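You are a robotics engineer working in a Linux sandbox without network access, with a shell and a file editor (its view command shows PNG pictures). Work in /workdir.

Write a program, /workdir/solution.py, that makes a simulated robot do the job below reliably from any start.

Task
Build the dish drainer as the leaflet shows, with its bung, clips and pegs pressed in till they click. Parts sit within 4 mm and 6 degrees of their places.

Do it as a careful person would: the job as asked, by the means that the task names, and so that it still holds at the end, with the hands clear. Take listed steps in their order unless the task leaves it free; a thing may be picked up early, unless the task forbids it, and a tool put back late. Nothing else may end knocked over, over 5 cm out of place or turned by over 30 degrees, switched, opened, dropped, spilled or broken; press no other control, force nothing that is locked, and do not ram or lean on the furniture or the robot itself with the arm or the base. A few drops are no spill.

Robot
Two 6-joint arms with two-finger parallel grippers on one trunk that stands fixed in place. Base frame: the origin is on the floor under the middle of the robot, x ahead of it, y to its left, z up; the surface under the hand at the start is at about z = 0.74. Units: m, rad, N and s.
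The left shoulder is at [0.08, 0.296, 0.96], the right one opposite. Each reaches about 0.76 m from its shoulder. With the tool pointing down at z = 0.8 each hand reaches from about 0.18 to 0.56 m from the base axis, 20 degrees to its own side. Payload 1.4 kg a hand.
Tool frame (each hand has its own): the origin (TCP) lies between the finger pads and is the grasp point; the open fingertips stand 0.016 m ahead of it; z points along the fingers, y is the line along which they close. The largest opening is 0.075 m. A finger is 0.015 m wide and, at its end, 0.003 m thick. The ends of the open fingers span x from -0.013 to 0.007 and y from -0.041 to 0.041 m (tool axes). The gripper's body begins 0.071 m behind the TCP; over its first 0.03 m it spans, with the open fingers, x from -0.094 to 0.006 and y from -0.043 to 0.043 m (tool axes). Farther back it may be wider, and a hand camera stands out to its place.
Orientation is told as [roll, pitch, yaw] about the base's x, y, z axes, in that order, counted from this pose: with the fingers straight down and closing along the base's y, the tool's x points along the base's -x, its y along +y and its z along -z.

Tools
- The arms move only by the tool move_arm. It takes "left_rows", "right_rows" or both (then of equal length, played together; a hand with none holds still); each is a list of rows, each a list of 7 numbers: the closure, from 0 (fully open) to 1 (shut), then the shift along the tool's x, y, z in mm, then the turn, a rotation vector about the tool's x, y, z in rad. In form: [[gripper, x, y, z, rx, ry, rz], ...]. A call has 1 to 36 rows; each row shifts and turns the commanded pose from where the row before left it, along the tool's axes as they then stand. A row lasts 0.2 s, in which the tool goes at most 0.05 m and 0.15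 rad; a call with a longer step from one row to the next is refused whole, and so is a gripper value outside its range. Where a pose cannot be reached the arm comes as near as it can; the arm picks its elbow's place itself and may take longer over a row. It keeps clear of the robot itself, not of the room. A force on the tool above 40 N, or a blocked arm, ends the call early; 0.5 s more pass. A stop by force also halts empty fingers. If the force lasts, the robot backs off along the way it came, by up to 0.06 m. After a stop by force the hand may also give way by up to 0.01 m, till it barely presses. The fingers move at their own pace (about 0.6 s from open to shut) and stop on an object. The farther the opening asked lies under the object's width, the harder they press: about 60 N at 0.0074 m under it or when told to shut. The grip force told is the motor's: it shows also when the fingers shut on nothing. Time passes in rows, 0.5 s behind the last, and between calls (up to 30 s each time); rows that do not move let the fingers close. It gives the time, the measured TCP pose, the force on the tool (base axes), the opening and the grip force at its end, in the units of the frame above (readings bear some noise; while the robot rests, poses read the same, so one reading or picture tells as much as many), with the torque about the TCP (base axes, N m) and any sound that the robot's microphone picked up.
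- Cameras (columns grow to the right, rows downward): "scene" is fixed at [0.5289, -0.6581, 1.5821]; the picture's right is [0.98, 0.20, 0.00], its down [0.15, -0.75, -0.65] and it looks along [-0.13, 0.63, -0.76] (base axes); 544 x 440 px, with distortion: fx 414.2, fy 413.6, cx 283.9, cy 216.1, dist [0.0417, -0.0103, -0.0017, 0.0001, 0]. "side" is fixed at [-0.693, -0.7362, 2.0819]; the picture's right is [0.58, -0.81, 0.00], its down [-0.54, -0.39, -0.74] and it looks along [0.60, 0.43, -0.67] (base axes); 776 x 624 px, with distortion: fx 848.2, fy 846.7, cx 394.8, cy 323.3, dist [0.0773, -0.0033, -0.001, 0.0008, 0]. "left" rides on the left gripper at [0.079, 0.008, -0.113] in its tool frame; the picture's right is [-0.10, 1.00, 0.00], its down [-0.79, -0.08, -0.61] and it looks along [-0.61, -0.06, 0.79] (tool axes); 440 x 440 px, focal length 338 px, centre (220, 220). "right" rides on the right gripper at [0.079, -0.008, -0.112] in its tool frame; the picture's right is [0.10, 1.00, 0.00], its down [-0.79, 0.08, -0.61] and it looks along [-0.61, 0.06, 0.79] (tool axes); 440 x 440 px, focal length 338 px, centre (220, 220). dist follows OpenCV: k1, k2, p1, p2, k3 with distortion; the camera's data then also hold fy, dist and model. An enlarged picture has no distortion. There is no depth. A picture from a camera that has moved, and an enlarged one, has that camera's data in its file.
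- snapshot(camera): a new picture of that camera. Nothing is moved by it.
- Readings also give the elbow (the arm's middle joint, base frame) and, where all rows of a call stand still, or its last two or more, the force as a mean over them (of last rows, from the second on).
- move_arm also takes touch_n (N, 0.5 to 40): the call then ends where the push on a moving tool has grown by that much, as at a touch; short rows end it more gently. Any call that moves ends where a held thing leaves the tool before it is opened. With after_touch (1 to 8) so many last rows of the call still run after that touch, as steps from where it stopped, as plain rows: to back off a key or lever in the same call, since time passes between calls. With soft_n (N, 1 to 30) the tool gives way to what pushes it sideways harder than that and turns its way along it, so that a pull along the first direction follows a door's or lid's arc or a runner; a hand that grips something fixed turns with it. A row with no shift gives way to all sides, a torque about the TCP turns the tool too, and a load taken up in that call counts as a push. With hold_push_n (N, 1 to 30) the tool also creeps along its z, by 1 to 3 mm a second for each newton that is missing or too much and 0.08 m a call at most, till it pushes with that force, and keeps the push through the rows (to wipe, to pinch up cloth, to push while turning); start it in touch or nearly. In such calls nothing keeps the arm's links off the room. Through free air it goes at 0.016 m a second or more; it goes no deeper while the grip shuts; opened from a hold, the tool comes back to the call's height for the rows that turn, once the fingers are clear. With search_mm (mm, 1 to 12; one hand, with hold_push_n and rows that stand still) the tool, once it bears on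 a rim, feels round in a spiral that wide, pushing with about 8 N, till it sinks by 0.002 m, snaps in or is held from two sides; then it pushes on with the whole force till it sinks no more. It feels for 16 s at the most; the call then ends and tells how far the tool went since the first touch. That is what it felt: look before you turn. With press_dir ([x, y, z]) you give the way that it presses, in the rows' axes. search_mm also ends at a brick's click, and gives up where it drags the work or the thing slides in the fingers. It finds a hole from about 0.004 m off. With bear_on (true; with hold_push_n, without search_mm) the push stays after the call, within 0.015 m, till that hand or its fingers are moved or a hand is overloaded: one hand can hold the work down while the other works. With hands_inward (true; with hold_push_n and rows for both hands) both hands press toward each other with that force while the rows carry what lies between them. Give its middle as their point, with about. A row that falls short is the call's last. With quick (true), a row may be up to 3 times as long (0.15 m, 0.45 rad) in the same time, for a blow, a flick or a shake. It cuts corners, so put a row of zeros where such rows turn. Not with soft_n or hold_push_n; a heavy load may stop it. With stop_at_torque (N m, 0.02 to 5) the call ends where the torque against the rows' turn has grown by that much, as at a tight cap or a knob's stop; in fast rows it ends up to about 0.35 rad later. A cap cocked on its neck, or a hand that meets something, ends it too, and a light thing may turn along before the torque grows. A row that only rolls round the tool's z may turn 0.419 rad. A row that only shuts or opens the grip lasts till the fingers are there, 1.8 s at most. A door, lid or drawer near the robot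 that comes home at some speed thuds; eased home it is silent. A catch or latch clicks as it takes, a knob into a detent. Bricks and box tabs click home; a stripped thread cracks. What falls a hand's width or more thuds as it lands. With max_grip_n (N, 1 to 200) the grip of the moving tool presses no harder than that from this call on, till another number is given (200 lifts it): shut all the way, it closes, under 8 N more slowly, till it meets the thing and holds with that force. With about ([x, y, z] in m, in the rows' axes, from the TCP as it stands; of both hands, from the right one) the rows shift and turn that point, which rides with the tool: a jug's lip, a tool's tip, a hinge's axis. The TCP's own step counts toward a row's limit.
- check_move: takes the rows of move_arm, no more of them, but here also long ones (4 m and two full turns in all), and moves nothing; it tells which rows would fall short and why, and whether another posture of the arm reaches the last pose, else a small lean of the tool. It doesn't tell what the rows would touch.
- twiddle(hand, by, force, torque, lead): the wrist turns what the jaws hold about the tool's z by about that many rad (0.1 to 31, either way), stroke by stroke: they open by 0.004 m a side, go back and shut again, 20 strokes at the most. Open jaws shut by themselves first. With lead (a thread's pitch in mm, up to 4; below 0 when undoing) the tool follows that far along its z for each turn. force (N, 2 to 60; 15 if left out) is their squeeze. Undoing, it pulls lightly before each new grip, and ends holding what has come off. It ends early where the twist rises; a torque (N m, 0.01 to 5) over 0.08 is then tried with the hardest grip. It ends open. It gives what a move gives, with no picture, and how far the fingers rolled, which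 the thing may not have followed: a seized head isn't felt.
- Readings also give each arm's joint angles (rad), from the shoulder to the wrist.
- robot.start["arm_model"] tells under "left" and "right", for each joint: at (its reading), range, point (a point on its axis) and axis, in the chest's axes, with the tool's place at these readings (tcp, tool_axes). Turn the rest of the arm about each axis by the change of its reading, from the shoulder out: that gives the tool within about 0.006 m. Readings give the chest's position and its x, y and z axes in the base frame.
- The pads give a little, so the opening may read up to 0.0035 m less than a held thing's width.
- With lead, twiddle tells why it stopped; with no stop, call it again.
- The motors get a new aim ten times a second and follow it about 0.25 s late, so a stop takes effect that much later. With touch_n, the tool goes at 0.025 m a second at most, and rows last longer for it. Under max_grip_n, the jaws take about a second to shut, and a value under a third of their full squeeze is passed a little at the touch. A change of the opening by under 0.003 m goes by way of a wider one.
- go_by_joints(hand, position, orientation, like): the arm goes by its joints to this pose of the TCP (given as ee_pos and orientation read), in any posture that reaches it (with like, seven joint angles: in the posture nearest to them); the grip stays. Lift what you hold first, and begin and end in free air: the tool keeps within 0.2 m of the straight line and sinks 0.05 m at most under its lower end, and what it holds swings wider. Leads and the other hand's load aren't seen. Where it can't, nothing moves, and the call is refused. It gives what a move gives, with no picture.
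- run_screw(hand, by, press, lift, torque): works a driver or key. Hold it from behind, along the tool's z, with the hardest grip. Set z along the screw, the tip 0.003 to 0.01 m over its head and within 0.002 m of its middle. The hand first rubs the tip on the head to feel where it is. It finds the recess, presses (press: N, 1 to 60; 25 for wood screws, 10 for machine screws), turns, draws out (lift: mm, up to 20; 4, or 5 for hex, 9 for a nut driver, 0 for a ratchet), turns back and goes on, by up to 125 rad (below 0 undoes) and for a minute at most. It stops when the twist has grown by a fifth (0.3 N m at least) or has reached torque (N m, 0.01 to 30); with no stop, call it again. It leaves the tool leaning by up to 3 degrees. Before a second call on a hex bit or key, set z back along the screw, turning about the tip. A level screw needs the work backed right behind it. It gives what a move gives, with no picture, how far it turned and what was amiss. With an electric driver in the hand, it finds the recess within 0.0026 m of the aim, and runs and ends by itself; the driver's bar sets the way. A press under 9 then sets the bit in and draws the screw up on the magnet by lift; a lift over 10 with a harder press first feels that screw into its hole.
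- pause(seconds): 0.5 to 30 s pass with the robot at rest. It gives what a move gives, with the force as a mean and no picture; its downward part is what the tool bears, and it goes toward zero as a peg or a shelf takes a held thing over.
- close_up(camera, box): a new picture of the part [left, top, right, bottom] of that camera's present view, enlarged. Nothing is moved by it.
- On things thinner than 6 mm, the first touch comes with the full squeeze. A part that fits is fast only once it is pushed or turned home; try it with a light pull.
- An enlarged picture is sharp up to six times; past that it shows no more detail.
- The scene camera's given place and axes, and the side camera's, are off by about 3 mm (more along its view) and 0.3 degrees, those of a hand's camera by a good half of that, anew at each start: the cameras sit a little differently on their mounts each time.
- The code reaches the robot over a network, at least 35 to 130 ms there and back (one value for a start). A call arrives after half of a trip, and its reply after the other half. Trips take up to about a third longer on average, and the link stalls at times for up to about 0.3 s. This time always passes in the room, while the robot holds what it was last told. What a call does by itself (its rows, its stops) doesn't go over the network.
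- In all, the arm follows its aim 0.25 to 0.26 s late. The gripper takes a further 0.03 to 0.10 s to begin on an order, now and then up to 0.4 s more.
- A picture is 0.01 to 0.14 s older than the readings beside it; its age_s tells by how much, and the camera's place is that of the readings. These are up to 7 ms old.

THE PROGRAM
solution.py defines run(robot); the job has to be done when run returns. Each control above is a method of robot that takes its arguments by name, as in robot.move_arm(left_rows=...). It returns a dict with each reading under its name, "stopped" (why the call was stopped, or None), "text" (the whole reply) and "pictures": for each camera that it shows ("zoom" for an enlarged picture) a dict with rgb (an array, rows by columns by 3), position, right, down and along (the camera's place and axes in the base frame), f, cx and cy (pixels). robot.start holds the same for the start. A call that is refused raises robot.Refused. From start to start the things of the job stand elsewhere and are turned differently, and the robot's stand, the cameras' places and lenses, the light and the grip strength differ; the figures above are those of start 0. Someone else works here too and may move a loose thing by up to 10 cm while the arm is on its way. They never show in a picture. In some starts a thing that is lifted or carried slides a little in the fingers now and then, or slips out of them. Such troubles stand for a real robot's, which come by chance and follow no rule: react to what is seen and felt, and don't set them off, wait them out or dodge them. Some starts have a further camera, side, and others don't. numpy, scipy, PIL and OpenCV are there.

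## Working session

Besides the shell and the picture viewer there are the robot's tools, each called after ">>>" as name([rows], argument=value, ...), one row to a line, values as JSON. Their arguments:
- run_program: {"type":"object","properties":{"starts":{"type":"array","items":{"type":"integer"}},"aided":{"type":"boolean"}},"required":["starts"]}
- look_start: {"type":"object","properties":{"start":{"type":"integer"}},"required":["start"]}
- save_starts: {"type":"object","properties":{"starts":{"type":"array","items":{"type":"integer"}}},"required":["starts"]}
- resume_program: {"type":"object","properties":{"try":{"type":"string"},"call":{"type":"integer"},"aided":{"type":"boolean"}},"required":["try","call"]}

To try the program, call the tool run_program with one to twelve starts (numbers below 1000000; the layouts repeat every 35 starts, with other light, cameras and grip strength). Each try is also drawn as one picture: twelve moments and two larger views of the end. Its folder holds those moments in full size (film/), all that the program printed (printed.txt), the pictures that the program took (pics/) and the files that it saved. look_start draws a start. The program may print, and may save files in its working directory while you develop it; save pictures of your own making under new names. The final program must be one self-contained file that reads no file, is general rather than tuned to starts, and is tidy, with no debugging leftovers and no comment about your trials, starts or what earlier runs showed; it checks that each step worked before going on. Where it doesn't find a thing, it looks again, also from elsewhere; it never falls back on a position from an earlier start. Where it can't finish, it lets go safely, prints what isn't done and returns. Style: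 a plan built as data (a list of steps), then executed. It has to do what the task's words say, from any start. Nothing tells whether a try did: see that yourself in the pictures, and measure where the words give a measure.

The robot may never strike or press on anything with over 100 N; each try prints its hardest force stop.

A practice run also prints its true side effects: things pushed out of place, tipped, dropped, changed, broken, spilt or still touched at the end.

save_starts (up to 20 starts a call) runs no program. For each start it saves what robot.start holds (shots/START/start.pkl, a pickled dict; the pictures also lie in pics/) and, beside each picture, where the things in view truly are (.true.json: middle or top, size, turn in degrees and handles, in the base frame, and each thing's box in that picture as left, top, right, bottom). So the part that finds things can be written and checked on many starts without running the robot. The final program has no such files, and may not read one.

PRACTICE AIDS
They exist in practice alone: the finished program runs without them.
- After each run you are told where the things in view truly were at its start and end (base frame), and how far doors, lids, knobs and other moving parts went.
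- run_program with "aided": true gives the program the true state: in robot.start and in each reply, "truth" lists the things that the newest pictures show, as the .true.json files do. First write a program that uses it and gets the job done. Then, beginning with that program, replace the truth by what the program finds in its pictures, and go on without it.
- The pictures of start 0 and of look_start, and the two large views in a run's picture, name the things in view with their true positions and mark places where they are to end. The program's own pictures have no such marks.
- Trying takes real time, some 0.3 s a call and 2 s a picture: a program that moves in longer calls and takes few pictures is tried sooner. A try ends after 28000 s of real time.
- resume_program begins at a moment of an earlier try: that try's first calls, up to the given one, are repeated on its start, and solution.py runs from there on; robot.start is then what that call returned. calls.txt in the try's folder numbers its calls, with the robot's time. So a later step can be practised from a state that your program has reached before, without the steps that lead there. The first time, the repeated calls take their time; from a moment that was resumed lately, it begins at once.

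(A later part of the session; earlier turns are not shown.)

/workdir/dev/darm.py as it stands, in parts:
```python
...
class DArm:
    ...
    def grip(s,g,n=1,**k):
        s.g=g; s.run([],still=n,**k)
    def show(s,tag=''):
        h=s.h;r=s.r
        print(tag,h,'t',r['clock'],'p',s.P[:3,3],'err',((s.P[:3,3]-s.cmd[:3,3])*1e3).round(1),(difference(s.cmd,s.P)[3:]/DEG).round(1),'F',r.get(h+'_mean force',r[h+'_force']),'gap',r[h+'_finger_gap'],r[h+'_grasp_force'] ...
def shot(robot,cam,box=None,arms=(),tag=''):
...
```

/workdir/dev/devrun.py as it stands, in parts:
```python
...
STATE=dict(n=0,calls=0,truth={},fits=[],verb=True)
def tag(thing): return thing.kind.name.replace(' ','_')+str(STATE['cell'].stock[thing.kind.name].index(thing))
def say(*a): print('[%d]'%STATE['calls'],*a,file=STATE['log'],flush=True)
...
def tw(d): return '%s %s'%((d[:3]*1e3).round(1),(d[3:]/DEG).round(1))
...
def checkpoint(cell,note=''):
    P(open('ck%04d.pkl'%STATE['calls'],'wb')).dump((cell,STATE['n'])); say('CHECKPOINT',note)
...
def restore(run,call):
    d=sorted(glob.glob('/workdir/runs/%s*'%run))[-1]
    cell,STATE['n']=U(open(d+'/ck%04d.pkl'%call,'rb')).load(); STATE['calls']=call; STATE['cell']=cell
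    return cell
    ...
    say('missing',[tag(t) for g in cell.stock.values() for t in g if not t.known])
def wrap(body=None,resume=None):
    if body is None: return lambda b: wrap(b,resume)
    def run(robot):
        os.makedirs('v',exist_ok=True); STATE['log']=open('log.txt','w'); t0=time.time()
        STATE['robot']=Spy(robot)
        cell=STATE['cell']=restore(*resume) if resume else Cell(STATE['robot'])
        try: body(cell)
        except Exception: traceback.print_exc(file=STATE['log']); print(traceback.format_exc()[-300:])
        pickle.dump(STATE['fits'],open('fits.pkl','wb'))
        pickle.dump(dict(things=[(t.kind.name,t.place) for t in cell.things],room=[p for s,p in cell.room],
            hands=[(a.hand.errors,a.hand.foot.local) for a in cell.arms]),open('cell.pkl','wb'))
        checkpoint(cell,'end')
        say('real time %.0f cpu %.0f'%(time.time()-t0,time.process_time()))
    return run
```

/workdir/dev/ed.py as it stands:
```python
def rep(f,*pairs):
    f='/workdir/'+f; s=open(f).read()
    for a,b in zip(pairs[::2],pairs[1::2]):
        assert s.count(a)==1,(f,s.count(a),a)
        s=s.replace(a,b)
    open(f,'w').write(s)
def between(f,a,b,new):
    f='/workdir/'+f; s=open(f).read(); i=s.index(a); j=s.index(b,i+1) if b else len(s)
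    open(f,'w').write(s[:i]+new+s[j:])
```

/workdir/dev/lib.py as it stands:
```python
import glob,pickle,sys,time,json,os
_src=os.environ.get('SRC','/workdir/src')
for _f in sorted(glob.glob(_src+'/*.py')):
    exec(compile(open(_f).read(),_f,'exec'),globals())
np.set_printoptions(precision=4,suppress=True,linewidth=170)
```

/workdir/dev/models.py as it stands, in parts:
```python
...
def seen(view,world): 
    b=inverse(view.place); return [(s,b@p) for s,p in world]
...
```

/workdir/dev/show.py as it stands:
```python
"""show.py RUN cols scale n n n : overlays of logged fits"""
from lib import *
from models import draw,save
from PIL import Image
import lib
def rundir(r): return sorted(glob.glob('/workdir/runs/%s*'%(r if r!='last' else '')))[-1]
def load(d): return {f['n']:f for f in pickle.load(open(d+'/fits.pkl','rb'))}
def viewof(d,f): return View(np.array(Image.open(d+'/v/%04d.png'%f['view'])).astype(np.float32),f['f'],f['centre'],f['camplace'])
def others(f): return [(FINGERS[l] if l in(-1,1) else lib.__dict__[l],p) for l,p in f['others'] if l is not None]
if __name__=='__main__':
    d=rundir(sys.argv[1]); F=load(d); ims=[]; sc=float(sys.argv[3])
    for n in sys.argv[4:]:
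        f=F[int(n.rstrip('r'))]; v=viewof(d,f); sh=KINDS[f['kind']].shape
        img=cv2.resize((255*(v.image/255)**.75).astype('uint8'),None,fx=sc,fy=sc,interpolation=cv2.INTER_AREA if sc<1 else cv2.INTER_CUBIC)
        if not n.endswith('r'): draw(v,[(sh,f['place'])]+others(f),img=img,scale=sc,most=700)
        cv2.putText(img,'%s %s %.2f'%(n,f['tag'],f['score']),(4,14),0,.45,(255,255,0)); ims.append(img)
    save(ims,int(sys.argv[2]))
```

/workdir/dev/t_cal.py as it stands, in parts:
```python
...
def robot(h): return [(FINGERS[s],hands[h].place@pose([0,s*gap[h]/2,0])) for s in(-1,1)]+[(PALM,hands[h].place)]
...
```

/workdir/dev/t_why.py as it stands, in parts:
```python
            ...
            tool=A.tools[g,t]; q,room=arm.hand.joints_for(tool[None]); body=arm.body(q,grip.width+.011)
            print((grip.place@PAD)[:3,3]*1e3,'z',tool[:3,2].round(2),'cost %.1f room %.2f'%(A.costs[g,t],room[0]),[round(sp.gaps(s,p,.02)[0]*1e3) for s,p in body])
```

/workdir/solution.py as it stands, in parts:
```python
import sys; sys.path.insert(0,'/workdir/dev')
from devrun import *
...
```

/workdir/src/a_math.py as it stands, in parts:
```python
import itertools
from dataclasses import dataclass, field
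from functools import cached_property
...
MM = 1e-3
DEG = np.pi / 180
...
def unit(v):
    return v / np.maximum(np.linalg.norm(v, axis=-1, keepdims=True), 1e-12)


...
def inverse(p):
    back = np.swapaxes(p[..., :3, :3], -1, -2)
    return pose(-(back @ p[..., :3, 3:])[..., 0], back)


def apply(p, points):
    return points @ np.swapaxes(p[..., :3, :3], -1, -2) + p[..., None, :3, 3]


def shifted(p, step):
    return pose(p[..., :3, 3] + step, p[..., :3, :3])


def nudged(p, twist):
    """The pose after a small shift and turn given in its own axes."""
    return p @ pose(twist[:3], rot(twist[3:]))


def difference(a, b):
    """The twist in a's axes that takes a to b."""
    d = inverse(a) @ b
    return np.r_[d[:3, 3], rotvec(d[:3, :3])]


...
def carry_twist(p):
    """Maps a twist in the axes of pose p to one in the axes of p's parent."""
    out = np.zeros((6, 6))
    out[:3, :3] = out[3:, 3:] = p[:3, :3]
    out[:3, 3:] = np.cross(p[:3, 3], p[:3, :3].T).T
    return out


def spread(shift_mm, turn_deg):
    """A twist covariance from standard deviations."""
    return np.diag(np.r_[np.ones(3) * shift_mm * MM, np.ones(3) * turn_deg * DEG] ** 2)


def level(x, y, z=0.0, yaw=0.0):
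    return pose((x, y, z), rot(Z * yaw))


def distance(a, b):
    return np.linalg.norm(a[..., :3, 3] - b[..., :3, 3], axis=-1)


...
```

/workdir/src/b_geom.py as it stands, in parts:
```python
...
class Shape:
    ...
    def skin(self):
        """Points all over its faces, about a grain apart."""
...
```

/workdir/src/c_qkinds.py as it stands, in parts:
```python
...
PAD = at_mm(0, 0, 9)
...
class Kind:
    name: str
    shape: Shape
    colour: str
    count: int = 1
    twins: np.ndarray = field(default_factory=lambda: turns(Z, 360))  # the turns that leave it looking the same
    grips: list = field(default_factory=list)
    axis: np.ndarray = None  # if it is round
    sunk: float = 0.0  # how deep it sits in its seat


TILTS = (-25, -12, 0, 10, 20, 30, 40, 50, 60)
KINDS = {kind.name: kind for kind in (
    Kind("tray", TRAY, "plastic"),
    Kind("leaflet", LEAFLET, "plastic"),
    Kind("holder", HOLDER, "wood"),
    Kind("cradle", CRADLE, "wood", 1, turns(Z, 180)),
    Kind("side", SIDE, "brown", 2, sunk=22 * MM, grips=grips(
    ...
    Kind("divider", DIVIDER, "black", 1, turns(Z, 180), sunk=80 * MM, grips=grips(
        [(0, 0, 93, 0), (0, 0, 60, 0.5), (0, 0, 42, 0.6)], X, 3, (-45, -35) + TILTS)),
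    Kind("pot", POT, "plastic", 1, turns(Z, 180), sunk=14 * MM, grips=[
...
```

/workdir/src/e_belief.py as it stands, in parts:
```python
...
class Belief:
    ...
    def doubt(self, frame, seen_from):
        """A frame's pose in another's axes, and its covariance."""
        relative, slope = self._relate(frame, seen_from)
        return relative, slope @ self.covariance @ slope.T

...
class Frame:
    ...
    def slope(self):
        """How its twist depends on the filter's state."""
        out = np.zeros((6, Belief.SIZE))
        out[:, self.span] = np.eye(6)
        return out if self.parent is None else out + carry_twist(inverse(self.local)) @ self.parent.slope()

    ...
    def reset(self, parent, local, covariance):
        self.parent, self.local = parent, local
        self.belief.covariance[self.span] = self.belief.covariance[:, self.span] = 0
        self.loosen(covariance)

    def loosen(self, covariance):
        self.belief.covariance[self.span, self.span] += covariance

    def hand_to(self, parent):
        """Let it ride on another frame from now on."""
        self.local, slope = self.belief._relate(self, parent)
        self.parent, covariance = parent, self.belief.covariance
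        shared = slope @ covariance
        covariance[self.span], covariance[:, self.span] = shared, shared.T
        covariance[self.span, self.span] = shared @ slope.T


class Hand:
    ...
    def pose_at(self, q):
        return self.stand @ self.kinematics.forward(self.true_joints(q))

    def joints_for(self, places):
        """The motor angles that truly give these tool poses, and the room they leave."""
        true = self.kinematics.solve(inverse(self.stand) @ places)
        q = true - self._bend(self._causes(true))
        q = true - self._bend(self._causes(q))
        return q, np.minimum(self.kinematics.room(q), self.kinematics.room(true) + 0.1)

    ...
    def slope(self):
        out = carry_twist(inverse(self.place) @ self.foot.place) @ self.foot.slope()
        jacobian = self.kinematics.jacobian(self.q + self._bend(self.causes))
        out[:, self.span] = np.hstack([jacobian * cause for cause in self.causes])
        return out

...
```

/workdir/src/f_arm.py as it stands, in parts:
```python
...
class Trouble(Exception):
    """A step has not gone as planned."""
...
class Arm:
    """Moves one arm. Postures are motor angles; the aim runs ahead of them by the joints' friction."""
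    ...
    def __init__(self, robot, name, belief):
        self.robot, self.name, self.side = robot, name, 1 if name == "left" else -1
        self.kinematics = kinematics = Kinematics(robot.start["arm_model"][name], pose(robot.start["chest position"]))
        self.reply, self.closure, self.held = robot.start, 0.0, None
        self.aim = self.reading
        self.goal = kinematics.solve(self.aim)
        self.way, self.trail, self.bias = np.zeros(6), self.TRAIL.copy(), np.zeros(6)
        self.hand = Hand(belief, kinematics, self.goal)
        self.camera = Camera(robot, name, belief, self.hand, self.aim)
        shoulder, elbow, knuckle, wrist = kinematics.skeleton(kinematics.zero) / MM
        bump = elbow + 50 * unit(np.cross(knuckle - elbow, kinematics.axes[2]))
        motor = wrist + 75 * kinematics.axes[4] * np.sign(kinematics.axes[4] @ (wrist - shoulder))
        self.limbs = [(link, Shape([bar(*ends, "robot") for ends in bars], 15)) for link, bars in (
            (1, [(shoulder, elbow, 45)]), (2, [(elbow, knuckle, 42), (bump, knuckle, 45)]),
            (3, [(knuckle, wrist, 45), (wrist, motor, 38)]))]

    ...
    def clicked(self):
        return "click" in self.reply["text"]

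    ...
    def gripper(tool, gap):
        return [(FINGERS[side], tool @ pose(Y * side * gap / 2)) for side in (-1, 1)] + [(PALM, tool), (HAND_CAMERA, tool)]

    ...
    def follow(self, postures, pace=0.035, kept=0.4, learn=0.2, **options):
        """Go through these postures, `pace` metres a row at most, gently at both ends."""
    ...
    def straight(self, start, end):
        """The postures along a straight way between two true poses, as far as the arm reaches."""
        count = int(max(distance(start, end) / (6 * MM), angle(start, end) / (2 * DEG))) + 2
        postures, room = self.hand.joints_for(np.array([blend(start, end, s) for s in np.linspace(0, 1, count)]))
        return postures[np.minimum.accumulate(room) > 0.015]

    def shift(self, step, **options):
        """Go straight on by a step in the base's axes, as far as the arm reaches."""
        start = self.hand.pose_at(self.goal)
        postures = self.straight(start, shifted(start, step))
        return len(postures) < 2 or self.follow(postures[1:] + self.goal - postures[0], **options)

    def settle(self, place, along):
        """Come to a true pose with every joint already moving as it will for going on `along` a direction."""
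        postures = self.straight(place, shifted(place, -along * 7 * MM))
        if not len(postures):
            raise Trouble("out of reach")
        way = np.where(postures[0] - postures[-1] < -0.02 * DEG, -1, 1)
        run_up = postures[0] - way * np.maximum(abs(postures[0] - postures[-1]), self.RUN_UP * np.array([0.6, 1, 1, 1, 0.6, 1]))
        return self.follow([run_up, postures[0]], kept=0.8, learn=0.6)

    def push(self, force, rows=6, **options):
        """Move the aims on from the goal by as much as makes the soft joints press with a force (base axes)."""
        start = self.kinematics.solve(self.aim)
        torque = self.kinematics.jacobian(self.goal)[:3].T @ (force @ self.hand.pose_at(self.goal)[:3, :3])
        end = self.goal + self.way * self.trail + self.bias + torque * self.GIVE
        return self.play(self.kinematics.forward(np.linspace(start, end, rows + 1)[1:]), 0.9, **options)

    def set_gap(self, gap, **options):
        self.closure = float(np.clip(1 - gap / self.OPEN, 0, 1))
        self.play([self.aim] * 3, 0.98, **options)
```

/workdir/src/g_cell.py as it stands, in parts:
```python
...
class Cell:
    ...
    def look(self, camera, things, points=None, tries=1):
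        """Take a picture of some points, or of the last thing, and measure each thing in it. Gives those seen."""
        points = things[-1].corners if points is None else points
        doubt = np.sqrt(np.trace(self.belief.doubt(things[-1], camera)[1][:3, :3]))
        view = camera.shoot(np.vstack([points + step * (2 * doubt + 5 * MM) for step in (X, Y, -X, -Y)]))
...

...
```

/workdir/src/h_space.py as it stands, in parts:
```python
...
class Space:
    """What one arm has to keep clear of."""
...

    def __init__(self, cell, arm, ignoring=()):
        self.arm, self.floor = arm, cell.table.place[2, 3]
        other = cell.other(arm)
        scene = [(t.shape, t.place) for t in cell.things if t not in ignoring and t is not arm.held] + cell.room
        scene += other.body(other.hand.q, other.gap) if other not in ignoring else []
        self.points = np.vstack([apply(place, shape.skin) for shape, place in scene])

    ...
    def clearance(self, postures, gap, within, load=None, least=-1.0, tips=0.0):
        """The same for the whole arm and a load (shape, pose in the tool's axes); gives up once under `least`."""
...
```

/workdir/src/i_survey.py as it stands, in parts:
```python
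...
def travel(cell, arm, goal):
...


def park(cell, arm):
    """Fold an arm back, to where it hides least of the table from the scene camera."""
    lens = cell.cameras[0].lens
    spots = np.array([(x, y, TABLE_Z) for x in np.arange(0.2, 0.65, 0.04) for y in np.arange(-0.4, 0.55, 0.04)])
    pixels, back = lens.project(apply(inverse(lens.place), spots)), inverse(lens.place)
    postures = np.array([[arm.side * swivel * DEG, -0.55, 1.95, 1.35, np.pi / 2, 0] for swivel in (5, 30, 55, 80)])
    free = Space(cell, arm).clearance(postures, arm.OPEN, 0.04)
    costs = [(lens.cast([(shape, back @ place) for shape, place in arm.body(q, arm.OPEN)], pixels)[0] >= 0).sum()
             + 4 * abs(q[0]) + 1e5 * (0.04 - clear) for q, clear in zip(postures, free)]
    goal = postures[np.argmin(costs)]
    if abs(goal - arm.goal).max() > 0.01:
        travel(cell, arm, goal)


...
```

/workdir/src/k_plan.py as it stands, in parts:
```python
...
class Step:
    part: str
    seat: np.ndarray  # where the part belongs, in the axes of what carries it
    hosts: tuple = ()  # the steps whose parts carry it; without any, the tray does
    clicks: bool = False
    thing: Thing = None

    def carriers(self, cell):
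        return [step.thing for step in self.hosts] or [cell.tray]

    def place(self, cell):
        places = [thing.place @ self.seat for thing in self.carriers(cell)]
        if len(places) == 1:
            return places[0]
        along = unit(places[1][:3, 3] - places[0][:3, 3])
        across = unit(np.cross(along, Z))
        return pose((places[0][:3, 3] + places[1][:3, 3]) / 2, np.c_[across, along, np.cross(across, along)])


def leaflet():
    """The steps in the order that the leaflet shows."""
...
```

```bash
cd /workdir && python3 - <<'EOF'
import sys; sys.path.insert(0,'dev')
from ed import *
rep('src/f_arm.py','''return "click" in self.reply["text"]''','''return any(sound in self.reply["text"].partition("heard:")[2] for sound in ("snap", "click"))''',
'kept=0.8, learn=0.6)','kept=0.8, learn=0.35)')
rep('src/c_qkinds.py','''[(0, 0, 93, 0), (0, 0, 60, 0.5), (0, 0, 42, 0.6)], X, 3, (-45, -35) + TILTS)),''',
'''[(0, y, z, abs(y) / 60 + (z < 90) / 3) for y in (0, -11, 11) for z in (93, 68, 45)], X, 3, (-45, -35, *TILTS, 70))),''')
rep('src/k_plan.py','''    thing: Thing = None

    def carriers(self, cell):
        return [step.thing for step in self.hosts] or [cell.tray]
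''','''    thing: Thing = None
    on_table: bool = False  # for a part that is only set down for the other hand

    @property
    def depth(self):
        return 0.0 if self.on_table else KINDS[self.part].sunk

    def carriers(self, cell):
        return [cell.table] if self.on_table else [step.thing for step in self.hosts] or [cell.tray]
''')
rep('src/i_survey.py','''def park(cell, arm):
    """Fold an arm back, to where it hides least of the table from the scene camera."""''','''def park(cell, arm, work=()):
    """Fold an arm back, away from some points, to where it hides least of the table from the scene camera."""''',
'''             + 4 * abs(q[0]) + 1e5 * (0.04 - clear) for q, clear in zip(postures, free)]''',
'''             + 4 * abs(q[0]) + 1e5 * (0.04 - clear) - 5 * np.allclose(q, arm.goal)
             + sum(500 * max(0, 0.36 - np.linalg.norm((arm.hand.pose_at(q)[:3, 3] - point)[:2])) for point in work)
             for q, clear in zip(postures, free)]''')
rep('src/h_space.py','''    def __init__(self, cell, arm, ignoring=()):''','''    def __init__(self, cell, arm, ignoring=(), also=()):''',
'''t is not arm.held] + cell.room''','''t is not arm.held] + [*cell.room, *also]''')
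EOF
cat > src/j_grasp.py <<'EOF'

# ---------------------------------------------------------------- choosing how to take hold

@dataclass
class Hold:
    arm: Arm
    grip: Grip
    twin: np.ndarray
    aloft: bool
    opening: float = 0.0
    cost: float = 0.0

    def tool(self, place, back=0.0):
        """The tool's pose for a thing at this pose, or some way back along the open fingers' way in."""
        tool = place @ self.twin @ self.grip.place
        return shifted(tool, -back * self.way(tool))

    def way(self, tool):
        return tool[:3, 2] if self.aloft else unit(-Z + tool[:3, 1] * tool[2, 1])


class Access:
    """The ways in which one arm can hold a kind of thing at one pose, and come and go."""

    HOVER = 45 * MM

    def __init__(self, space, kind, place, grips=None, aloft=False):
        self.space, self.kind, self.place, self.grips, self.aloft = space, kind, place, grips or kind.grips, aloft
        self.tools = place @ kind.twins @ np.array([grip.place for grip in self.grips])[:, None]
        self.rise, tools = 0.0 if aloft else max(kind.sunk + 20 * MM, self.HOVER), self.tools.reshape(-1, 4, 4)
        usable = (tools[:, 2, 2] < -0.2) & (abs(tools[:, 2, 1]) < 0.85)
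        room = np.zeros(len(tools))
        if usable.any():
            room[usable] = np.minimum(*(space.arm.hand.joints_for(shifted(tools[usable], Z * z))[1] for z in (-5 * MM, self.rise)))
        costs = 1.5 * (1 + tools[:, 2, 2]) + 3 * tools[:, 2, 1] ** 2 + (0.2 / np.maximum(room, 0.01)) ** 2
        self.costs = np.where(room > 0.07, costs, np.inf).reshape(len(self.grips), -1)
        self.bounds, self.holds = self.costs.min(1), {}

    def hold(self, g):
        """The cheapest hold with one of the grips that keeps clear of everything, or None."""
        if g not in self.holds:
            best = None
            for t in np.argsort(self.costs[g])[:14]:
                if self.costs[g, t] + 0.3 < (best.cost if best else np.inf):
                    best = min(filter(None, (self.check(g, t), best)), key=lambda hold: hold.cost, default=None)
            self.holds[g], self.bounds[g] = best, best.cost if best else np.inf
        return self.holds[g]

    def check(self, g, t, space=None, least=2 * MM):
        hold, space = Hold(self.space.arm, self.grips[g], self.kind.twins[t], self.aloft), space or self.space
        tools = [hold.tool(self.place, back) for back in (0, 12 * MM, 28 * MM, self.HOVER)]
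        postures, room = hold.arm.hand.joints_for(np.array(tools + [shifted(tools[0], Z * self.rise)]))
        found = []
        for spare in (10 * MM, 5.5 * MM) if room.min() > 0.05 else ():
            opening = hold.grip.width + 2 * spare
            clear = space.clearance(postures, opening, least + 10 * MM, least=least, tips=1.5 * MM).min() - least + 2 * MM
            if clear > 2 * MM:
                found.append(replace(hold, opening=opening, cost=self.costs[g, t] + (3 * MM / clear) ** 2 + (2.5 * MM / spare) ** 2))
            if clear > 7 * MM or clear < -6 * MM:
                break
        return min(found, key=lambda hold: hold.cost, default=None)


def cheapest(*accesses, under=np.inf):
    """One grip that suits all these accesses: its cost and the hold for each, or None."""
    own, best = np.array([grip.cost for grip in accesses[0].grips]), None
    for g in np.argsort(own + sum(access.bounds for access in accesses)):
        holds = [access.hold(g) for access in accesses if own[g] + sum(a.bounds[g] for a in accesses) + 0.3 < under]
        if len(holds) == len(accesses) and all(holds) and own[g] + sum(hold.cost for hold in holds) < under:
            under = own[g] + sum(hold.cost for hold in holds)
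            best = (under, *holds)
    return best
EOF
cat > src/k_rmoves.py <<'EOF'

# ---------------------------------------------------------------- choosing the next move for a step

@dataclass
class Move:
    cost: float
    thing: Thing
    take: Hold
    goal: Step
    meeting: tuple = ()  # where the part changes hands on the way: its pose, the giver's hold and the taker's


class Planner:
    """Finds the easiest way to get one of a step's parts to its seat: with one hand, or else with both in turn."""

    EASY = 4.5

    def __init__(self, cell, step, later):
        self.cell, self.step, self.later, self.kind = cell, step, later, KINDS[step.part]
        self.spaces = {arm: Space(cell, arm, [cell.other(arm)]) for arm in cell.arms}
        self.seat = {arm: Access(self.spaces[arm], self.kind, step.place(cell)) for arm in cell.arms}
        self.sources = [(thing, arm, Access(self.spaces[arm], self.kind, thing.place))
                        for thing in cell.stock[step.part] if thing.known and not thing.fitted for arm in cell.arms]
        self.sources.sort(key=lambda source: source[2].bounds.min())
        self.best = None

    @property
    def bound(self):
        return self.best.cost if self.best else 40.0

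    def move(self):
        for thing, arm, here in self.sources:
            found = cheapest(here, self.seat[arm], under=self.bound)
            if found:
                self.best = Move(found[0], thing, found[1], self.step)
        for way, effort in ((self.set_down, 2.5), (self.hand_over, 4.0)):
            for thing, arm, here in self.sources:
                ends = [cheapest(access) for access in (here, self.seat[self.cell.other(arm)])] if self.bound > self.EASY else [None]
                if all(ends) and effort + ends[0][0] + ends[1][0] + 1 < self.bound:
                    way(thing, arm, here, effort)
        return self.best

    def resting_places(self, thing):
        """Where a part may wait: in the seat of a later step if it cannot stand, else on a free patch of the table."""
        if not self.kind.stands:
            return [replace(step) for step in self.later if step.part == self.step.part and not step.clicks]
        shape, table = self.kind.shape, self.cell.table.place
        spots = [level(x, y, -shape.low[2], yaw) for x in np.arange(self.cell.extent[0, 0] + 0.06, 0.56, 0.035)
                 for y in np.arange(-0.25, 0.3, 0.035) for yaw in np.arange(0, 360 / len(self.kind.twins), 45) * DEG]
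        places = table @ np.array(spots)
        gaps = Space(self.cell, self.cell.arms[0], [thing, *self.cell.arms]).gaps(shape, places, 0.05, tips=1.0)
        on_table = apply(places, shape.frame)[..., 0].min(1) > self.cell.extent[0, 0] + 0.03
        far = np.max([np.linalg.norm(places[:, :3, 3] - arm.kinematics.base, axis=1) for arm in self.cell.arms], 0)
        order = np.argsort(np.maximum(far, 0.47) - 4 * gaps)
        return [Step(self.step.part, spots[i], on_table=True) for i in order if gaps[i] > 0.015 and on_table[i]][:10]

    def set_down(self, thing, arm, here, effort):
        other = self.cell.other(arm)
        for stop in self.resting_places(thing):
            first = cheapest(here, Access(self.spaces[arm], self.kind, stop.place(self.cell)), under=self.bound - effort - 1.5)
            second = first and cheapest(Access(self.spaces[other], self.kind, stop.place(self.cell)), self.seat[other],
                                        under=self.bound - effort - first[0])
            if second:
                self.best = Move(effort + first[0] + second[0], thing, first[1], stop)

    def hand_over(self, thing, arm, here, effort):
        other, kind, grips = self.cell.other(arm), self.kind, self.kind.grips
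        there, own = self.seat[other], np.array([grip.cost for grip in grips])
        for access in (here, there):
            for g in np.flatnonzero(np.isfinite(access.bounds)):
                access.hold(g)
        stations = [level(x, y, 0.95, yaw) for x in (0.3, 0.38) for y in (-0.06, 0.06) for yaw in np.arange(0, 360, 30) * DEG]
        meetings = [[Access(self.spaces[a], kind, place, aloft=True) for a in (arm, other)] for place in stations]
        costs = np.array([(own + here.bounds + give.bounds / 2)[:, None] + own + there.bounds + take.bounds / 2 for give, take in meetings])
        crowded, tried = {}, 0
        for index in np.argsort(costs, axis=None):
            m, g, h = np.unravel_index(index, costs.shape)
            if effort + costs[m, g, h] + 0.5 > self.bound or tried > 150:
                break
            give, take = meetings[m]
            s, t = give.costs[g].argmin(), take.costs[h].argmin()
            if (g, s, h, t) not in crowded:
                crowded[g, s, h, t] = grippers_meet(kind.twins[s] @ grips[g].place, kind.twins[t] @ grips[h].place, grips[g].width, grips[h].width)
            if crowded[g, s, h, t]:
                continue
            tried += 1
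            bodies = [a.body(a.hand.joints_for(tool)[0], grips[i].width) for a, tool, i in ((arm, give.tools[g, s], g), (other, take.tools[h, t], h))]
            holds = [access.check(i, j, Space(self.cell, a, self.cell.arms, body), 7 * MM)
                     for access, i, j, a, body in ((give, g, s, arm, bodies[1]), (take, h, t, other, bodies[0]))]
            cost = all(holds) and effort + own[g] + own[h] + here.bounds[g] + there.bounds[h] + (holds[0].cost + holds[1].cost) / 2
            if cost and cost < self.bound:
                self.best = Move(cost, thing, here.hold(g), self.step, (stations[m], *holds))


def grippers_meet(first, second, *widths):
    """Whether two grippers at these poses would be too close to each other."""
    points = np.vstack([apply(place, shape.skin[::6]) for shape, place in Arm.gripper(second, widths[1])])
    return any(shape.distance(apply(inverse(place), points), 0.01).min() < 8 * MM for shape, place in Arm.gripper(first, widths[0]))
EOF
python3 - <<'EOF'
import sys; sys.path.insert(0,'/workdir/dev')
from ed import *
rep('src/a_math.py','dataclass, field','dataclass, field, replace')
rep('src/c_qkinds.py','''    sunk: float = 0.0  # how deep it sits in its seat
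''','''    sunk: float = 0.0  # how deep it sits in its seat

    @property
    def stands(self):
        return self.name not in ("side", "divider", "peg")
''')
EOF
cat > dev/t_plan.py <<'EOF'
from devrun import *
STATE['log']=sys.stdout
for run in sys.argv[1:]:
    d=sorted(glob.glob('/workdir/runs/%s*'%run))[-1]; ck=sorted(glob.glob(d+'/ck*'))[0]
    cell=restore(run,int(ck[-8:-4])); print(run,cell.tray.place[:3,3]); PL=leaflet()
    for i,step in enumerate(PL):
        while not step.thing:
            t0=time.time(); m=Planner(cell,step,PL[i+1:]).move()
            def hs(h,p): return '%s %s lean %.0f open %.0f'%(h.arm.name[0],((h.grip.place@PAD)[:3,3]*1e3).round(),np.arccos(-h.tool(p)[2,2])/DEG,h.opening*1e3)
            if not m: print('  ',step.part,'NONE'); t=[t for t in cell.stock[step.part] if not t.fitted][0]; goal=step; t.known=True
            else:
                t,goal=m.thing,m.goal
                if m.cost>3 or time.time()-t0>3: print('  ',tag(t),'%.1f'%m.cost,hs(m.take,t.place),'' if goal is step else 'via %s'%goal.place(cell)[:3,3],*([m.meeting[0][:3,3]]+[hs(h,m.meeting[0]) for h in m.meeting[1:]] if m.meeting else []),'%.1fs'%(time.time()-t0))
            t.reset(cell.table,inverse(cell.table.place)@goal.place(cell),spread(1,1))
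            if goal is step: t.fitted=True; step.thing=t
EOF
cd dev; python3 t_plan.py 011_start0 011_start3 011_start10
```

```text
011_start0 [0.4511 0.0347 0.7405]
   bung0 1.2 l [ 0.  0. 20.] lean 0 open 32  5.3s
   rod6 4.1 l [  0. -40.   1.] lean 15 open 21  1.9s
   pot0 3.0 r [-25.   0.  70.] lean 60 open 66  0.1s
   divider0 7.4 r [ 0.  0. 45.] lean 45 open 23  [0.3  0.06 0.95] r [ 0.  0. 45.] lean 45 open 23 l [ 0.  0. 93.] lean 60 open 23 4.1s
011_start3 [0.5571 0.0334 0.7412]
   bung NONE
   side1 5.6 r [30.  0. 94.] lean 40 open 28 via [ 0.557  -0.0716  0.7439] 0.3s
   rod1 3.8 l [0. 0. 1.] lean 30 open 21  2.2s
   rod0 9.6 l [  0. -40.   1.] lean 30 open 21  0.9s
   rod NONE
   rod NONE
   pot0 4.6 r [ 0.  0. 70.] lean 20 open 66 via [ 0.35   -0.005   0.7404] 1.4s
   divider NONE
011_start10 [ 0.5068 -0.0158  0.741 ]
   bung0 1.2 r [ 0.  0. 20.] lean 0 open 32  4.7s
   rod5 4.2 l [ 0. 20.  1.] lean 20 open 30  1.9s
   rod NONE
   handle_clip0 4.6 r [ 0.  0. 19.] lean 0 open 35 via [0.295 0.03  0.74 ] 2.5s
   pot0 3.2 r [ 0.  0. 70.] lean 50 open 66  0.1s
   divider0 7.6 r [ 0.  0. 45.] lean 45 open 23  [0.3  0.06 0.95] r [ 0.  0. 45.] lean 45 open 23 l [ 0.  0. 93.] lean 60 open 23 3.0s
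```

```bash
cd /workdir && cat > src/l_hands.py <<'EOF'

# ---------------------------------------------------------------- taking things and putting them in place

class Lost(Trouble):
    """A thing is not where it was believed to be."""


def posture(arm, tool):
    postures, room = arm.hand.joints_for(tool[None])
    if room[0] < 0.02:
        raise Trouble("out of the %s arm's reach" % arm.name)
    return postures[0]


def grasp(cell, thing, hold):
    """Close the fingers on a thing, looking at it on the way."""
    arm, name = hold.arm, thing.kind.name
    arm.set_gap(hold.opening)
    travel(cell, arm, posture(arm, hold.tool(thing.place, Access.HOVER)))
    thing.loosen(spread(1.5, 1))
    if not cell.look(arm.camera, [thing], tries=3):
        raise Lost("the %s is not where it was" % name)
    arm.settle(hold.tool(thing.place, 28 * MM), hold.way(hold.tool(thing.place)))
    for _ in range(3):
        arm.glide(hold.tool(thing.place), pace=8 * MM, kept=0.8, learn=0.5)
        if not cell.look(arm.camera, [thing]):
            raise Lost("the %s is not between the fingers" % name)
        say('at grip',tw(difference(arm.hand.place,hold.tool(thing.place))))
        if distance(arm.hand.place, hold.tool(thing.place)) < 2.5 * MM:
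            break
    arm.set_gap(0)
    say('closed gap %.1f'%(arm.gap*1e3),arm.reply[arm.name+'_grasp_force'],tw(difference(arm.hand.place,hold.tool(thing.place))))
    if not -4.5 * MM < arm.gap - hold.grip.width < 2 * MM:
        raise Lost("the fingers missed the %s" % name)
    tool = nudged(hold.grip.place, difference(hold.tool(thing.place), arm.hand.place) * [1, 0, 1, 0, 1, 0])
    thing.reset(arm.hand, inverse(tool), carry_twist(tool) @ spread(np.array([1.5, 0.6, 1.5]), np.array([1, 2, 1])) @ carry_twist(tool).T)
    arm.held, arm.grip = thing, hold.grip


def check_hold(cell, arm):
    if not cell.look(arm.camera, [arm.held], tries=3):
        raise Lost("the %s is not in the hand" % arm.held.kind.name)
    say('in hand',tw(difference(arm.grip.place,inverse(arm.held.local))),'gap %.1f'%(arm.gap*1e3))


def pick(cell, thing, hold):
    """Take a thing and lift it clear of what it stood in."""
    grasp(cell, thing, hold)
    hold.arm.shift(Z * (thing.kind.sunk + 20 * MM), pace=8 * MM, learn=0)
    check_hold(cell, hold.arm)


def hand_over(cell, place, give, take):
    giver, thing = give.arm, give.arm.held
    travel(cell, giver, posture(giver, give.tool(place)))
    check_hold(cell, giver)
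    grasp(cell, thing, replace(take, twin=inverse(give.twin) @ take.twin))
    giver.set_gap(give.opening)
    giver.held = None
    giver.shift(-giver.hand.place[:3, 2] * Access.HOVER, pace=10 * MM)
    thing.loosen(spread(1, 1))
    check_hold(cell, take.arm)


def misfit(cell, thing, step, twin):
    """How far a thing is off its seat: a twist in the seat's axes."""
    return difference(step.place(cell), thing.place @ inverse(twin))


def watch(cell, cameras, step, thing):
    """Measure a part and what is to carry it in the same pictures. Gives whether the part was seen."""
    points = np.vstack([thing.corners, apply(step.place(cell), thing.shape.frame)])
    points = np.vstack([points + d * 0.04 for d in (X, -X, Y, -Y)])
    witnesses = [] if step.on_table else list(dict.fromkeys([cell.tray, *step.carriers(cell)]))
    return any([thing in cell.look(camera, witnesses + [thing], points) for camera in cameras])


def line_up(cell, arm, step, twin, height):
    """Bring the held part to a height above its seat, judged by the cameras."""
    thing = arm.held
    for attempt in range(4):
        arm.settle(shifted(step.place(cell) @ twin, Z * height) @ inverse(thing.local), -Z)
        if not watch(cell, [arm.camera] + cell.cameras[:attempt == 0], step, thing):
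            raise Lost("the %s has moved in the fingers" % step.part)
        off = misfit(cell, thing, step, twin) - np.r_[Z * height, 0, 0, 0]
        say('line up',tw(off),'sd',(np.sqrt(np.diag(cell.belief.doubt(thing,step.carriers(cell)[0])[1])[:3])*1e3).round(2))
        if abs(off[:2]).max() < (0.7 + 0.2 * attempt + 3 * step.on_table) * MM:
            break


def put(cell, arm, step):
    thing, kind = arm.held, arm.held.kind
    grip = replace(arm.grip, place=inverse(thing.local))
    hold = Access(Space(cell, arm, [cell.other(arm)]), kind, step.place(cell), [grip]).hold(0)
    if not hold:
        raise Trouble("no way to seat the %s as it is held" % kind.name)
    def st(n): say(n,tw(misfit(cell, thing, step, hold.twin)),'F',arm.force)
    travel(cell, arm, posture(arm, shifted(hold.tool(step.place(cell)), Z * (step.depth + 20 * MM))))
    thing.loosen(spread(0.5, 0.5))
    watch(cell, [arm.camera], step, thing)
    line_up(cell, arm, step, hold.twin, step.depth + 6 * MM)
    checkpoint(cell,'lined up')
    arm.shift(-Z * misfit(cell, thing, step, hold.twin)[2], pace=3 * MM, kept=0.9, learn=0); st('down')
    arm.push(-Z * 4, 3); st('push 4')
    for force in (8, 12, 16, 21, 27) if step.clicks else ():
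        if arm.clicked:
            break
        arm.push(-Z * force, 3); st('push %d'%force)
    arm.push(-Z * 0.5, 4)
    thing.loosen(spread(1, 1))
    watch(cell, [arm.camera], step, thing); st('seen')
    arm.set_gap(hold.opening)
    thing.hand_to(cell.table if step.on_table else cell.tray)
    thing.loosen(spread(1, 1))
    arm.held = None
    arm.shift(-hold.way(arm.hand.place) * Access.HOVER, pace=8 * MM, learn=0)
    watch(cell, [arm.camera, cell.cameras[0]], step, thing); st('left')
    thing.local = thing.local @ inverse(hold.twin)
    return np.linalg.norm(difference(step.place(cell), thing.place)[:3]) < 3 * MM


def carry_out(cell, step, later):
    while not step.thing:
        move = Planner(cell, step, later).move()
        if not move:
            raise Trouble("no %s within reach" % step.part)
        thing, arm = move.thing, move.take.arm
        say('=====',tag(thing),arm.name,'cost %.1f'%move.cost,((move.take.grip.place@PAD)[:3,3]*1e3).round(),'lean %.0f'%(np.arccos(-move.take.tool(thing.place)[2,2])/DEG),'relay' if move.goal is not step else 'handover' if move.meeting else '')
        park(cell, cell.other(arm), [thing.middle, move.goal.place(cell)[:3, 3]])
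        pick(cell, thing, move.take)
        if move.meeting:
            hand_over(cell, *move.meeting)
            park(cell, arm, [step.place(cell)[:3, 3]])
            arm = cell.other(arm)
        if not put(cell, arm, move.goal):
            raise Trouble("not seated")
        if move.goal is step:
            step.thing, thing.fitted = thing, True
        checkpoint(cell,'done')
EOF
python3 - <<'EOF'
import sys; sys.path.insert(0,'/workdir/dev')
from ed import *
rep('src/f_arm.py','''    def settle(self''','''    def glide(self, place, **options):
        postures = self.straight(self.hand.pose_at(self.goal), place)
        return len(postures) < 2 or self.follow(postures[1:], **options)

    def settle(self''','self.reply, self.closure, self.held = robot.start, 0.0, None','self.reply, self.closure, self.held, self.grip = robot.start, 0.0, None, None')
rep('src/l_hands.py','''    thing.local = thing.local @ inverse(hold.twin)
''','''    thing.rename(inverse(hold.twin))
''')
rep('src/e_belief.py','''    def hand_to(self''','''    def rename(self, turn):
        """Give it other axes."""
        self.local, slope, covariance = self.local @ turn, carry_twist(inverse(turn)), self.belief.covariance
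        covariance[self.span] = slope @ covariance[self.span]
        covariance[:, self.span] = covariance[:, self.span] @ slope.T

    def hand_to(self''')
rep('dev/devrun.py','''def wrap(''','''def plan(cell):
    if not hasattr(cell,'plan'): cell.plan=leaflet()
    return cell.plan
def wrap(''')
EOF
cat > solution.py <<'EOF'
import sys; sys.path.insert(0,'/workdir/dev')
from devrun import *
@wrap(resume=('011_start0',69))
def run(cell):
    PL=plan(cell)
    for i,step in enumerate(PL[:9]): carry_out(cell,step,PL[i+1:])
EOF
cat > dev/log.sh <<'EOF'
#!/bin/bash
# log.sh [run] : log without good fits
d=$(ls -d /workdir/runs/${1}* | tail -1); echo $d
awk '!($2=="fit" && $6>0.55 && $9<3) && $2!="likeness"' $d/log.txt | sed -e 's/  */ /g; s/\[ /[/g; s/ \]/]/g; s/\. / /g; s/\.\]/]/g; s/-0\([] ]\)/0\1/g' | cut -c1-170
EOF
chmod +x dev/log.sh
```

```text
(no output)
```

>>> resume_program(try="runs/011_start0", call=69)

```text
start 0: the program ran to its end; ended at 183 s after 57 calls; force stops 0; side effects: none; picture: runs/013_start0/film.png
truly, at the start (base frame, m): rack side middle [0.535, -0.256, 0.808], turned -94.0 degrees; rack side middle [0.53, -0.321, 0.808], turned -94.0 degrees; rack rod middle [0.28, 0.392, 0.761], turned -81.0 degrees; rack rod middle [0.319, 0.398, 0.761], turned -81.0 degrees; rack rod middle [0.359, 0.404, 0.761], turned -81.0 degrees; rack rod middle [0.397, 0.41, 0.761], turned -81.0 degrees; rack rod middle [0.438, 0.416, 0.761], turned -81.0 degrees; rack rod middle [0.566, 0.386, 0.746], turned -91.0 degrees; rack rod middle [0.517, 0.428, 0.761], turned -81.0 degrees; cutlery pot middle [0.343, -0.243, 0.79], turned -28.0 degrees; pot divider middle [0.366, -0.37, 0.798], turned -94.0 degrees; drain bung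 middle [0.3, -0.131, 0.752], turned -123.0 degrees; long clip middle [0.249, 0.167, 0.749], turned 33.0 degrees; handle clip middle [0.328, 0.103, 0.765], turned 0.0 degrees; long clip middle [0.246, 0.001, 0.749], turned -12.0 degrees; handle clip middle [0.311, 0.016, 0.765], turned -3.0 degrees
truly, at the end (base frame, m): rack side middle [0.534, -0.256, 0.808], turned -94.0 degrees; rack side middle [0.462, 0.14, 0.816], turned -90.0 degrees; rack rod middle [0.28, 0.392, 0.761], turned -81.0 degrees; rack rod middle [0.319, 0.398, 0.761], turned -81.0 degrees; rack rod middle [0.359, 0.404, 0.761], turned -81.0 degrees; rack rod middle [0.397, 0.41, 0.761], turned -81.0 degrees; rack rod middle [0.438, 0.416, 0.761], turned -81.0 degrees; rack rod middle [0.566, 0.386, 0.746], turned -91.0 degrees; rack rod middle [0.517, 0.428, 0.761], turned -81.0 degrees; cutlery pot middle [0.343, -0.243, 0.79], turned -28.0 degrees; pot divider middle [0.366, -0.37, 0.798], turned -94.0 degrees; drain bung middle [0.415, 0.035, 0.758], turned 87.0 degrees; long clip middle [0.249, 0.167, 0.749], turned 33.0 degrees; handle clip middle [0.328, 0.103, 0.765], turned 0.0 degrees; long clip middle [0.246, 0.001, 0.749], turned -12.0 degrees; handle clip middle [0.311, 0.016, 0.765], turned -3.0 degrees
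     ~~~~^^^^^^
  File "solution.py", line 6, in run
    for i,step in enumerate(PL[:9]): carry_out(cell,step,PL[i+1:])
                                     ~~~~~~~~~^^^^^^^^^^^^^^^^^^^^
  File "/workdir/src/l_hands.py", line 136, in carry_out
    raise Trouble("not seated")
lib.Trouble: not seated
```

```bash
cd /workdir && dev/log.sh
```

```text
/workdir/runs/013_start0
[69] ===== bung0 left cost 1.2 [0 0 20] lean 0 
[76] at grip [-0.2 0.2 0.2] [-0.1 0.3 0.2]
[77] closed gap 10.7 60.1 [-0.2 -0.4 -0.6] [0 0.3 0.1]
[79] in hand [0.3 0.1 0.5] [0 0 0] gap 10.7
[85] line up [0.8 1.2 -0.1] [-0.3 0.1 -0.1] sd [0.21 0.18 0.22]
[87] line up [-0.4 0.3 -0.1] [-0.2 0.1 -0.2] sd [0.31 0.19 0.38]
[87] CHECKPOINT lined up
[88] down [-0.3 -0.3 5.8] [0.3 -0.1 -0.2] F [-1 1.8 3]
[89] push 4 [-0.5 -0.7 3.3] [0 -0.1 0] F [0.1 -1.1 6.2]
[90] >> ['heard: snap']
[90] push 8 [-1.7 -1 -0.6] [0.1 0 -0.1] F [0.2 0 8.4]
[92] seen [0 -0.3 0.9] [0.4 -0.2 0] F [-2.3 4.1 3.5]
[96] left [0.2 -0.1 1.2] [0.3 -0.4 0.1] F [-0.4 0.3 -0.7]
[96] CHECKPOINT done
[96] ===== side1 right cost 2.0 [30 0 94] lean 60 
[103] fit 73 right side1 0.47 500 sur 2.6 [3 0.3 1.9] [0.1 -0.9 0.5]
[103] at grip [-2 -0.3 -0.4] [-0.7 -0.9 0.1]
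[104] closed gap 7.3 59.8 [-2.3 0.5 -0.3] [-0.6 -1 -0.1]
[106] in hand [2.7 0 0.2] [1.3 2.2 -0.3] gap 7.3
[112] fit 80 scene side1 0.26 500 sur 1.1 [0.1 -0.7 -0.4] [-0.1 0.1 -0.1]
[112] line up [-1.2 -2.5 -4.3] [-0.4 0.5 0.3] sd [1.84 0.85 0.79]
[114] line up [-1.1 -1.9 -3.6] [-0.1 0.5 0.1] sd [1.73 0.88 0.77]
[116] line up [-1.1 -0.2 -1] [-0.1 0.4 0.2] sd [1.63 0.86 0.75]
[118] line up [0 -0.8 0.3] [-0.2 0.2 0.2] sd [1.55 0.75 0.73]
[118] CHECKPOINT lined up
[119] down [4.6 4.7 20.1] [1 -1.3 -0.1] F [-0.5 -2.2 6.1]
[120] push 4 [3.7 4.9 18.7] [0.7 -1.2 0.1] F [-2 -3.5 9.6]
[122] seen [5.9 5.5 21.4] [1 -1.1 -0.1] F [1.5 3.2 5.2]
[125] fit 89 right tray0 0.00 0 sur 0.0 [0 0 0] [0 0 0]
[125] fit 90 right side1 0.72 500 sur 3.7 [3 -7.5 -2.7] [-1.2 0.9 -0.2]
[126] fit 92 scene side1 0.20 500 sur 2.2 [3.9 -0.2 -0.8] [0 -1.2 -0.1]
[126] left [7.4 3.5 21.3] [0.4 -0.5 0.1] F [-3.4 -6.2 -0.6]
Traceback (most recent call last):
 File "/workdir/dev/devrun.py", line 71, in run
 try: body(cell)
 ~~~~^^^^^^
 File "solution.py", line 6, in run
 for i,step in enumerate(PL[:9]): carry_out(cell,step,PL[i+1:])
 ~~~~~~~~~^^^^^^^^^^^^^^^^^^^^
 File "/workdir/src/l_hands.py", line 136, in carry_out
 raise Trouble("not seated")
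lib.Trouble: not seated
[126] CHECKPOINT end
[126] real time 159 cpu 12
```

```bash
cd /workdir/dev && grep "fit \(7[5-9]\|8[0-2]\) " ../runs/013_start0/log.txt | cut -c1-120; python3 show.py 013 3 0.9 78 80 80r
```

```text
[109]   fit 75 right tray0 0.77 227 sur 1.2 [ 2.  -0.8  2. ] [-0.1 -0.2 -0.1]
[109]   fit 76 right side1 0.74 500 sur 0.4 [-0.  -0.1  0.1] [-0.  -0.1  0.2]
[111]   fit 77 right tray0 0.82 402 sur 0.9 [-0.6 -0.2 -0.7] [-0.1  0.1  0.1]
[111]   fit 78 right side1 0.69 500 sur 0.7 [ 0.  -0.2 -0. ] [-0.1 -0.   0.1]
[112]   fit 79 scene tray0 0.72 377 sur 0.5 [ 0. -0. -0.] [-0.  0.  0.]
[112]   fit 80 scene side1 0.26 500 sur 1.1 [ 0.1 -0.7 -0.4] [-0.1  0.1 -0.1]
[114]   fit 81 right tray0 0.81 395 sur 0.6 [0.3 0.1 0.4] [-0.  -0.1  0. ]
[114]   fit 82 right side1 0.68 500 sur 0.7 [ 0.  -0.1 -0. ] [-0.1 -0.   0.1]
```

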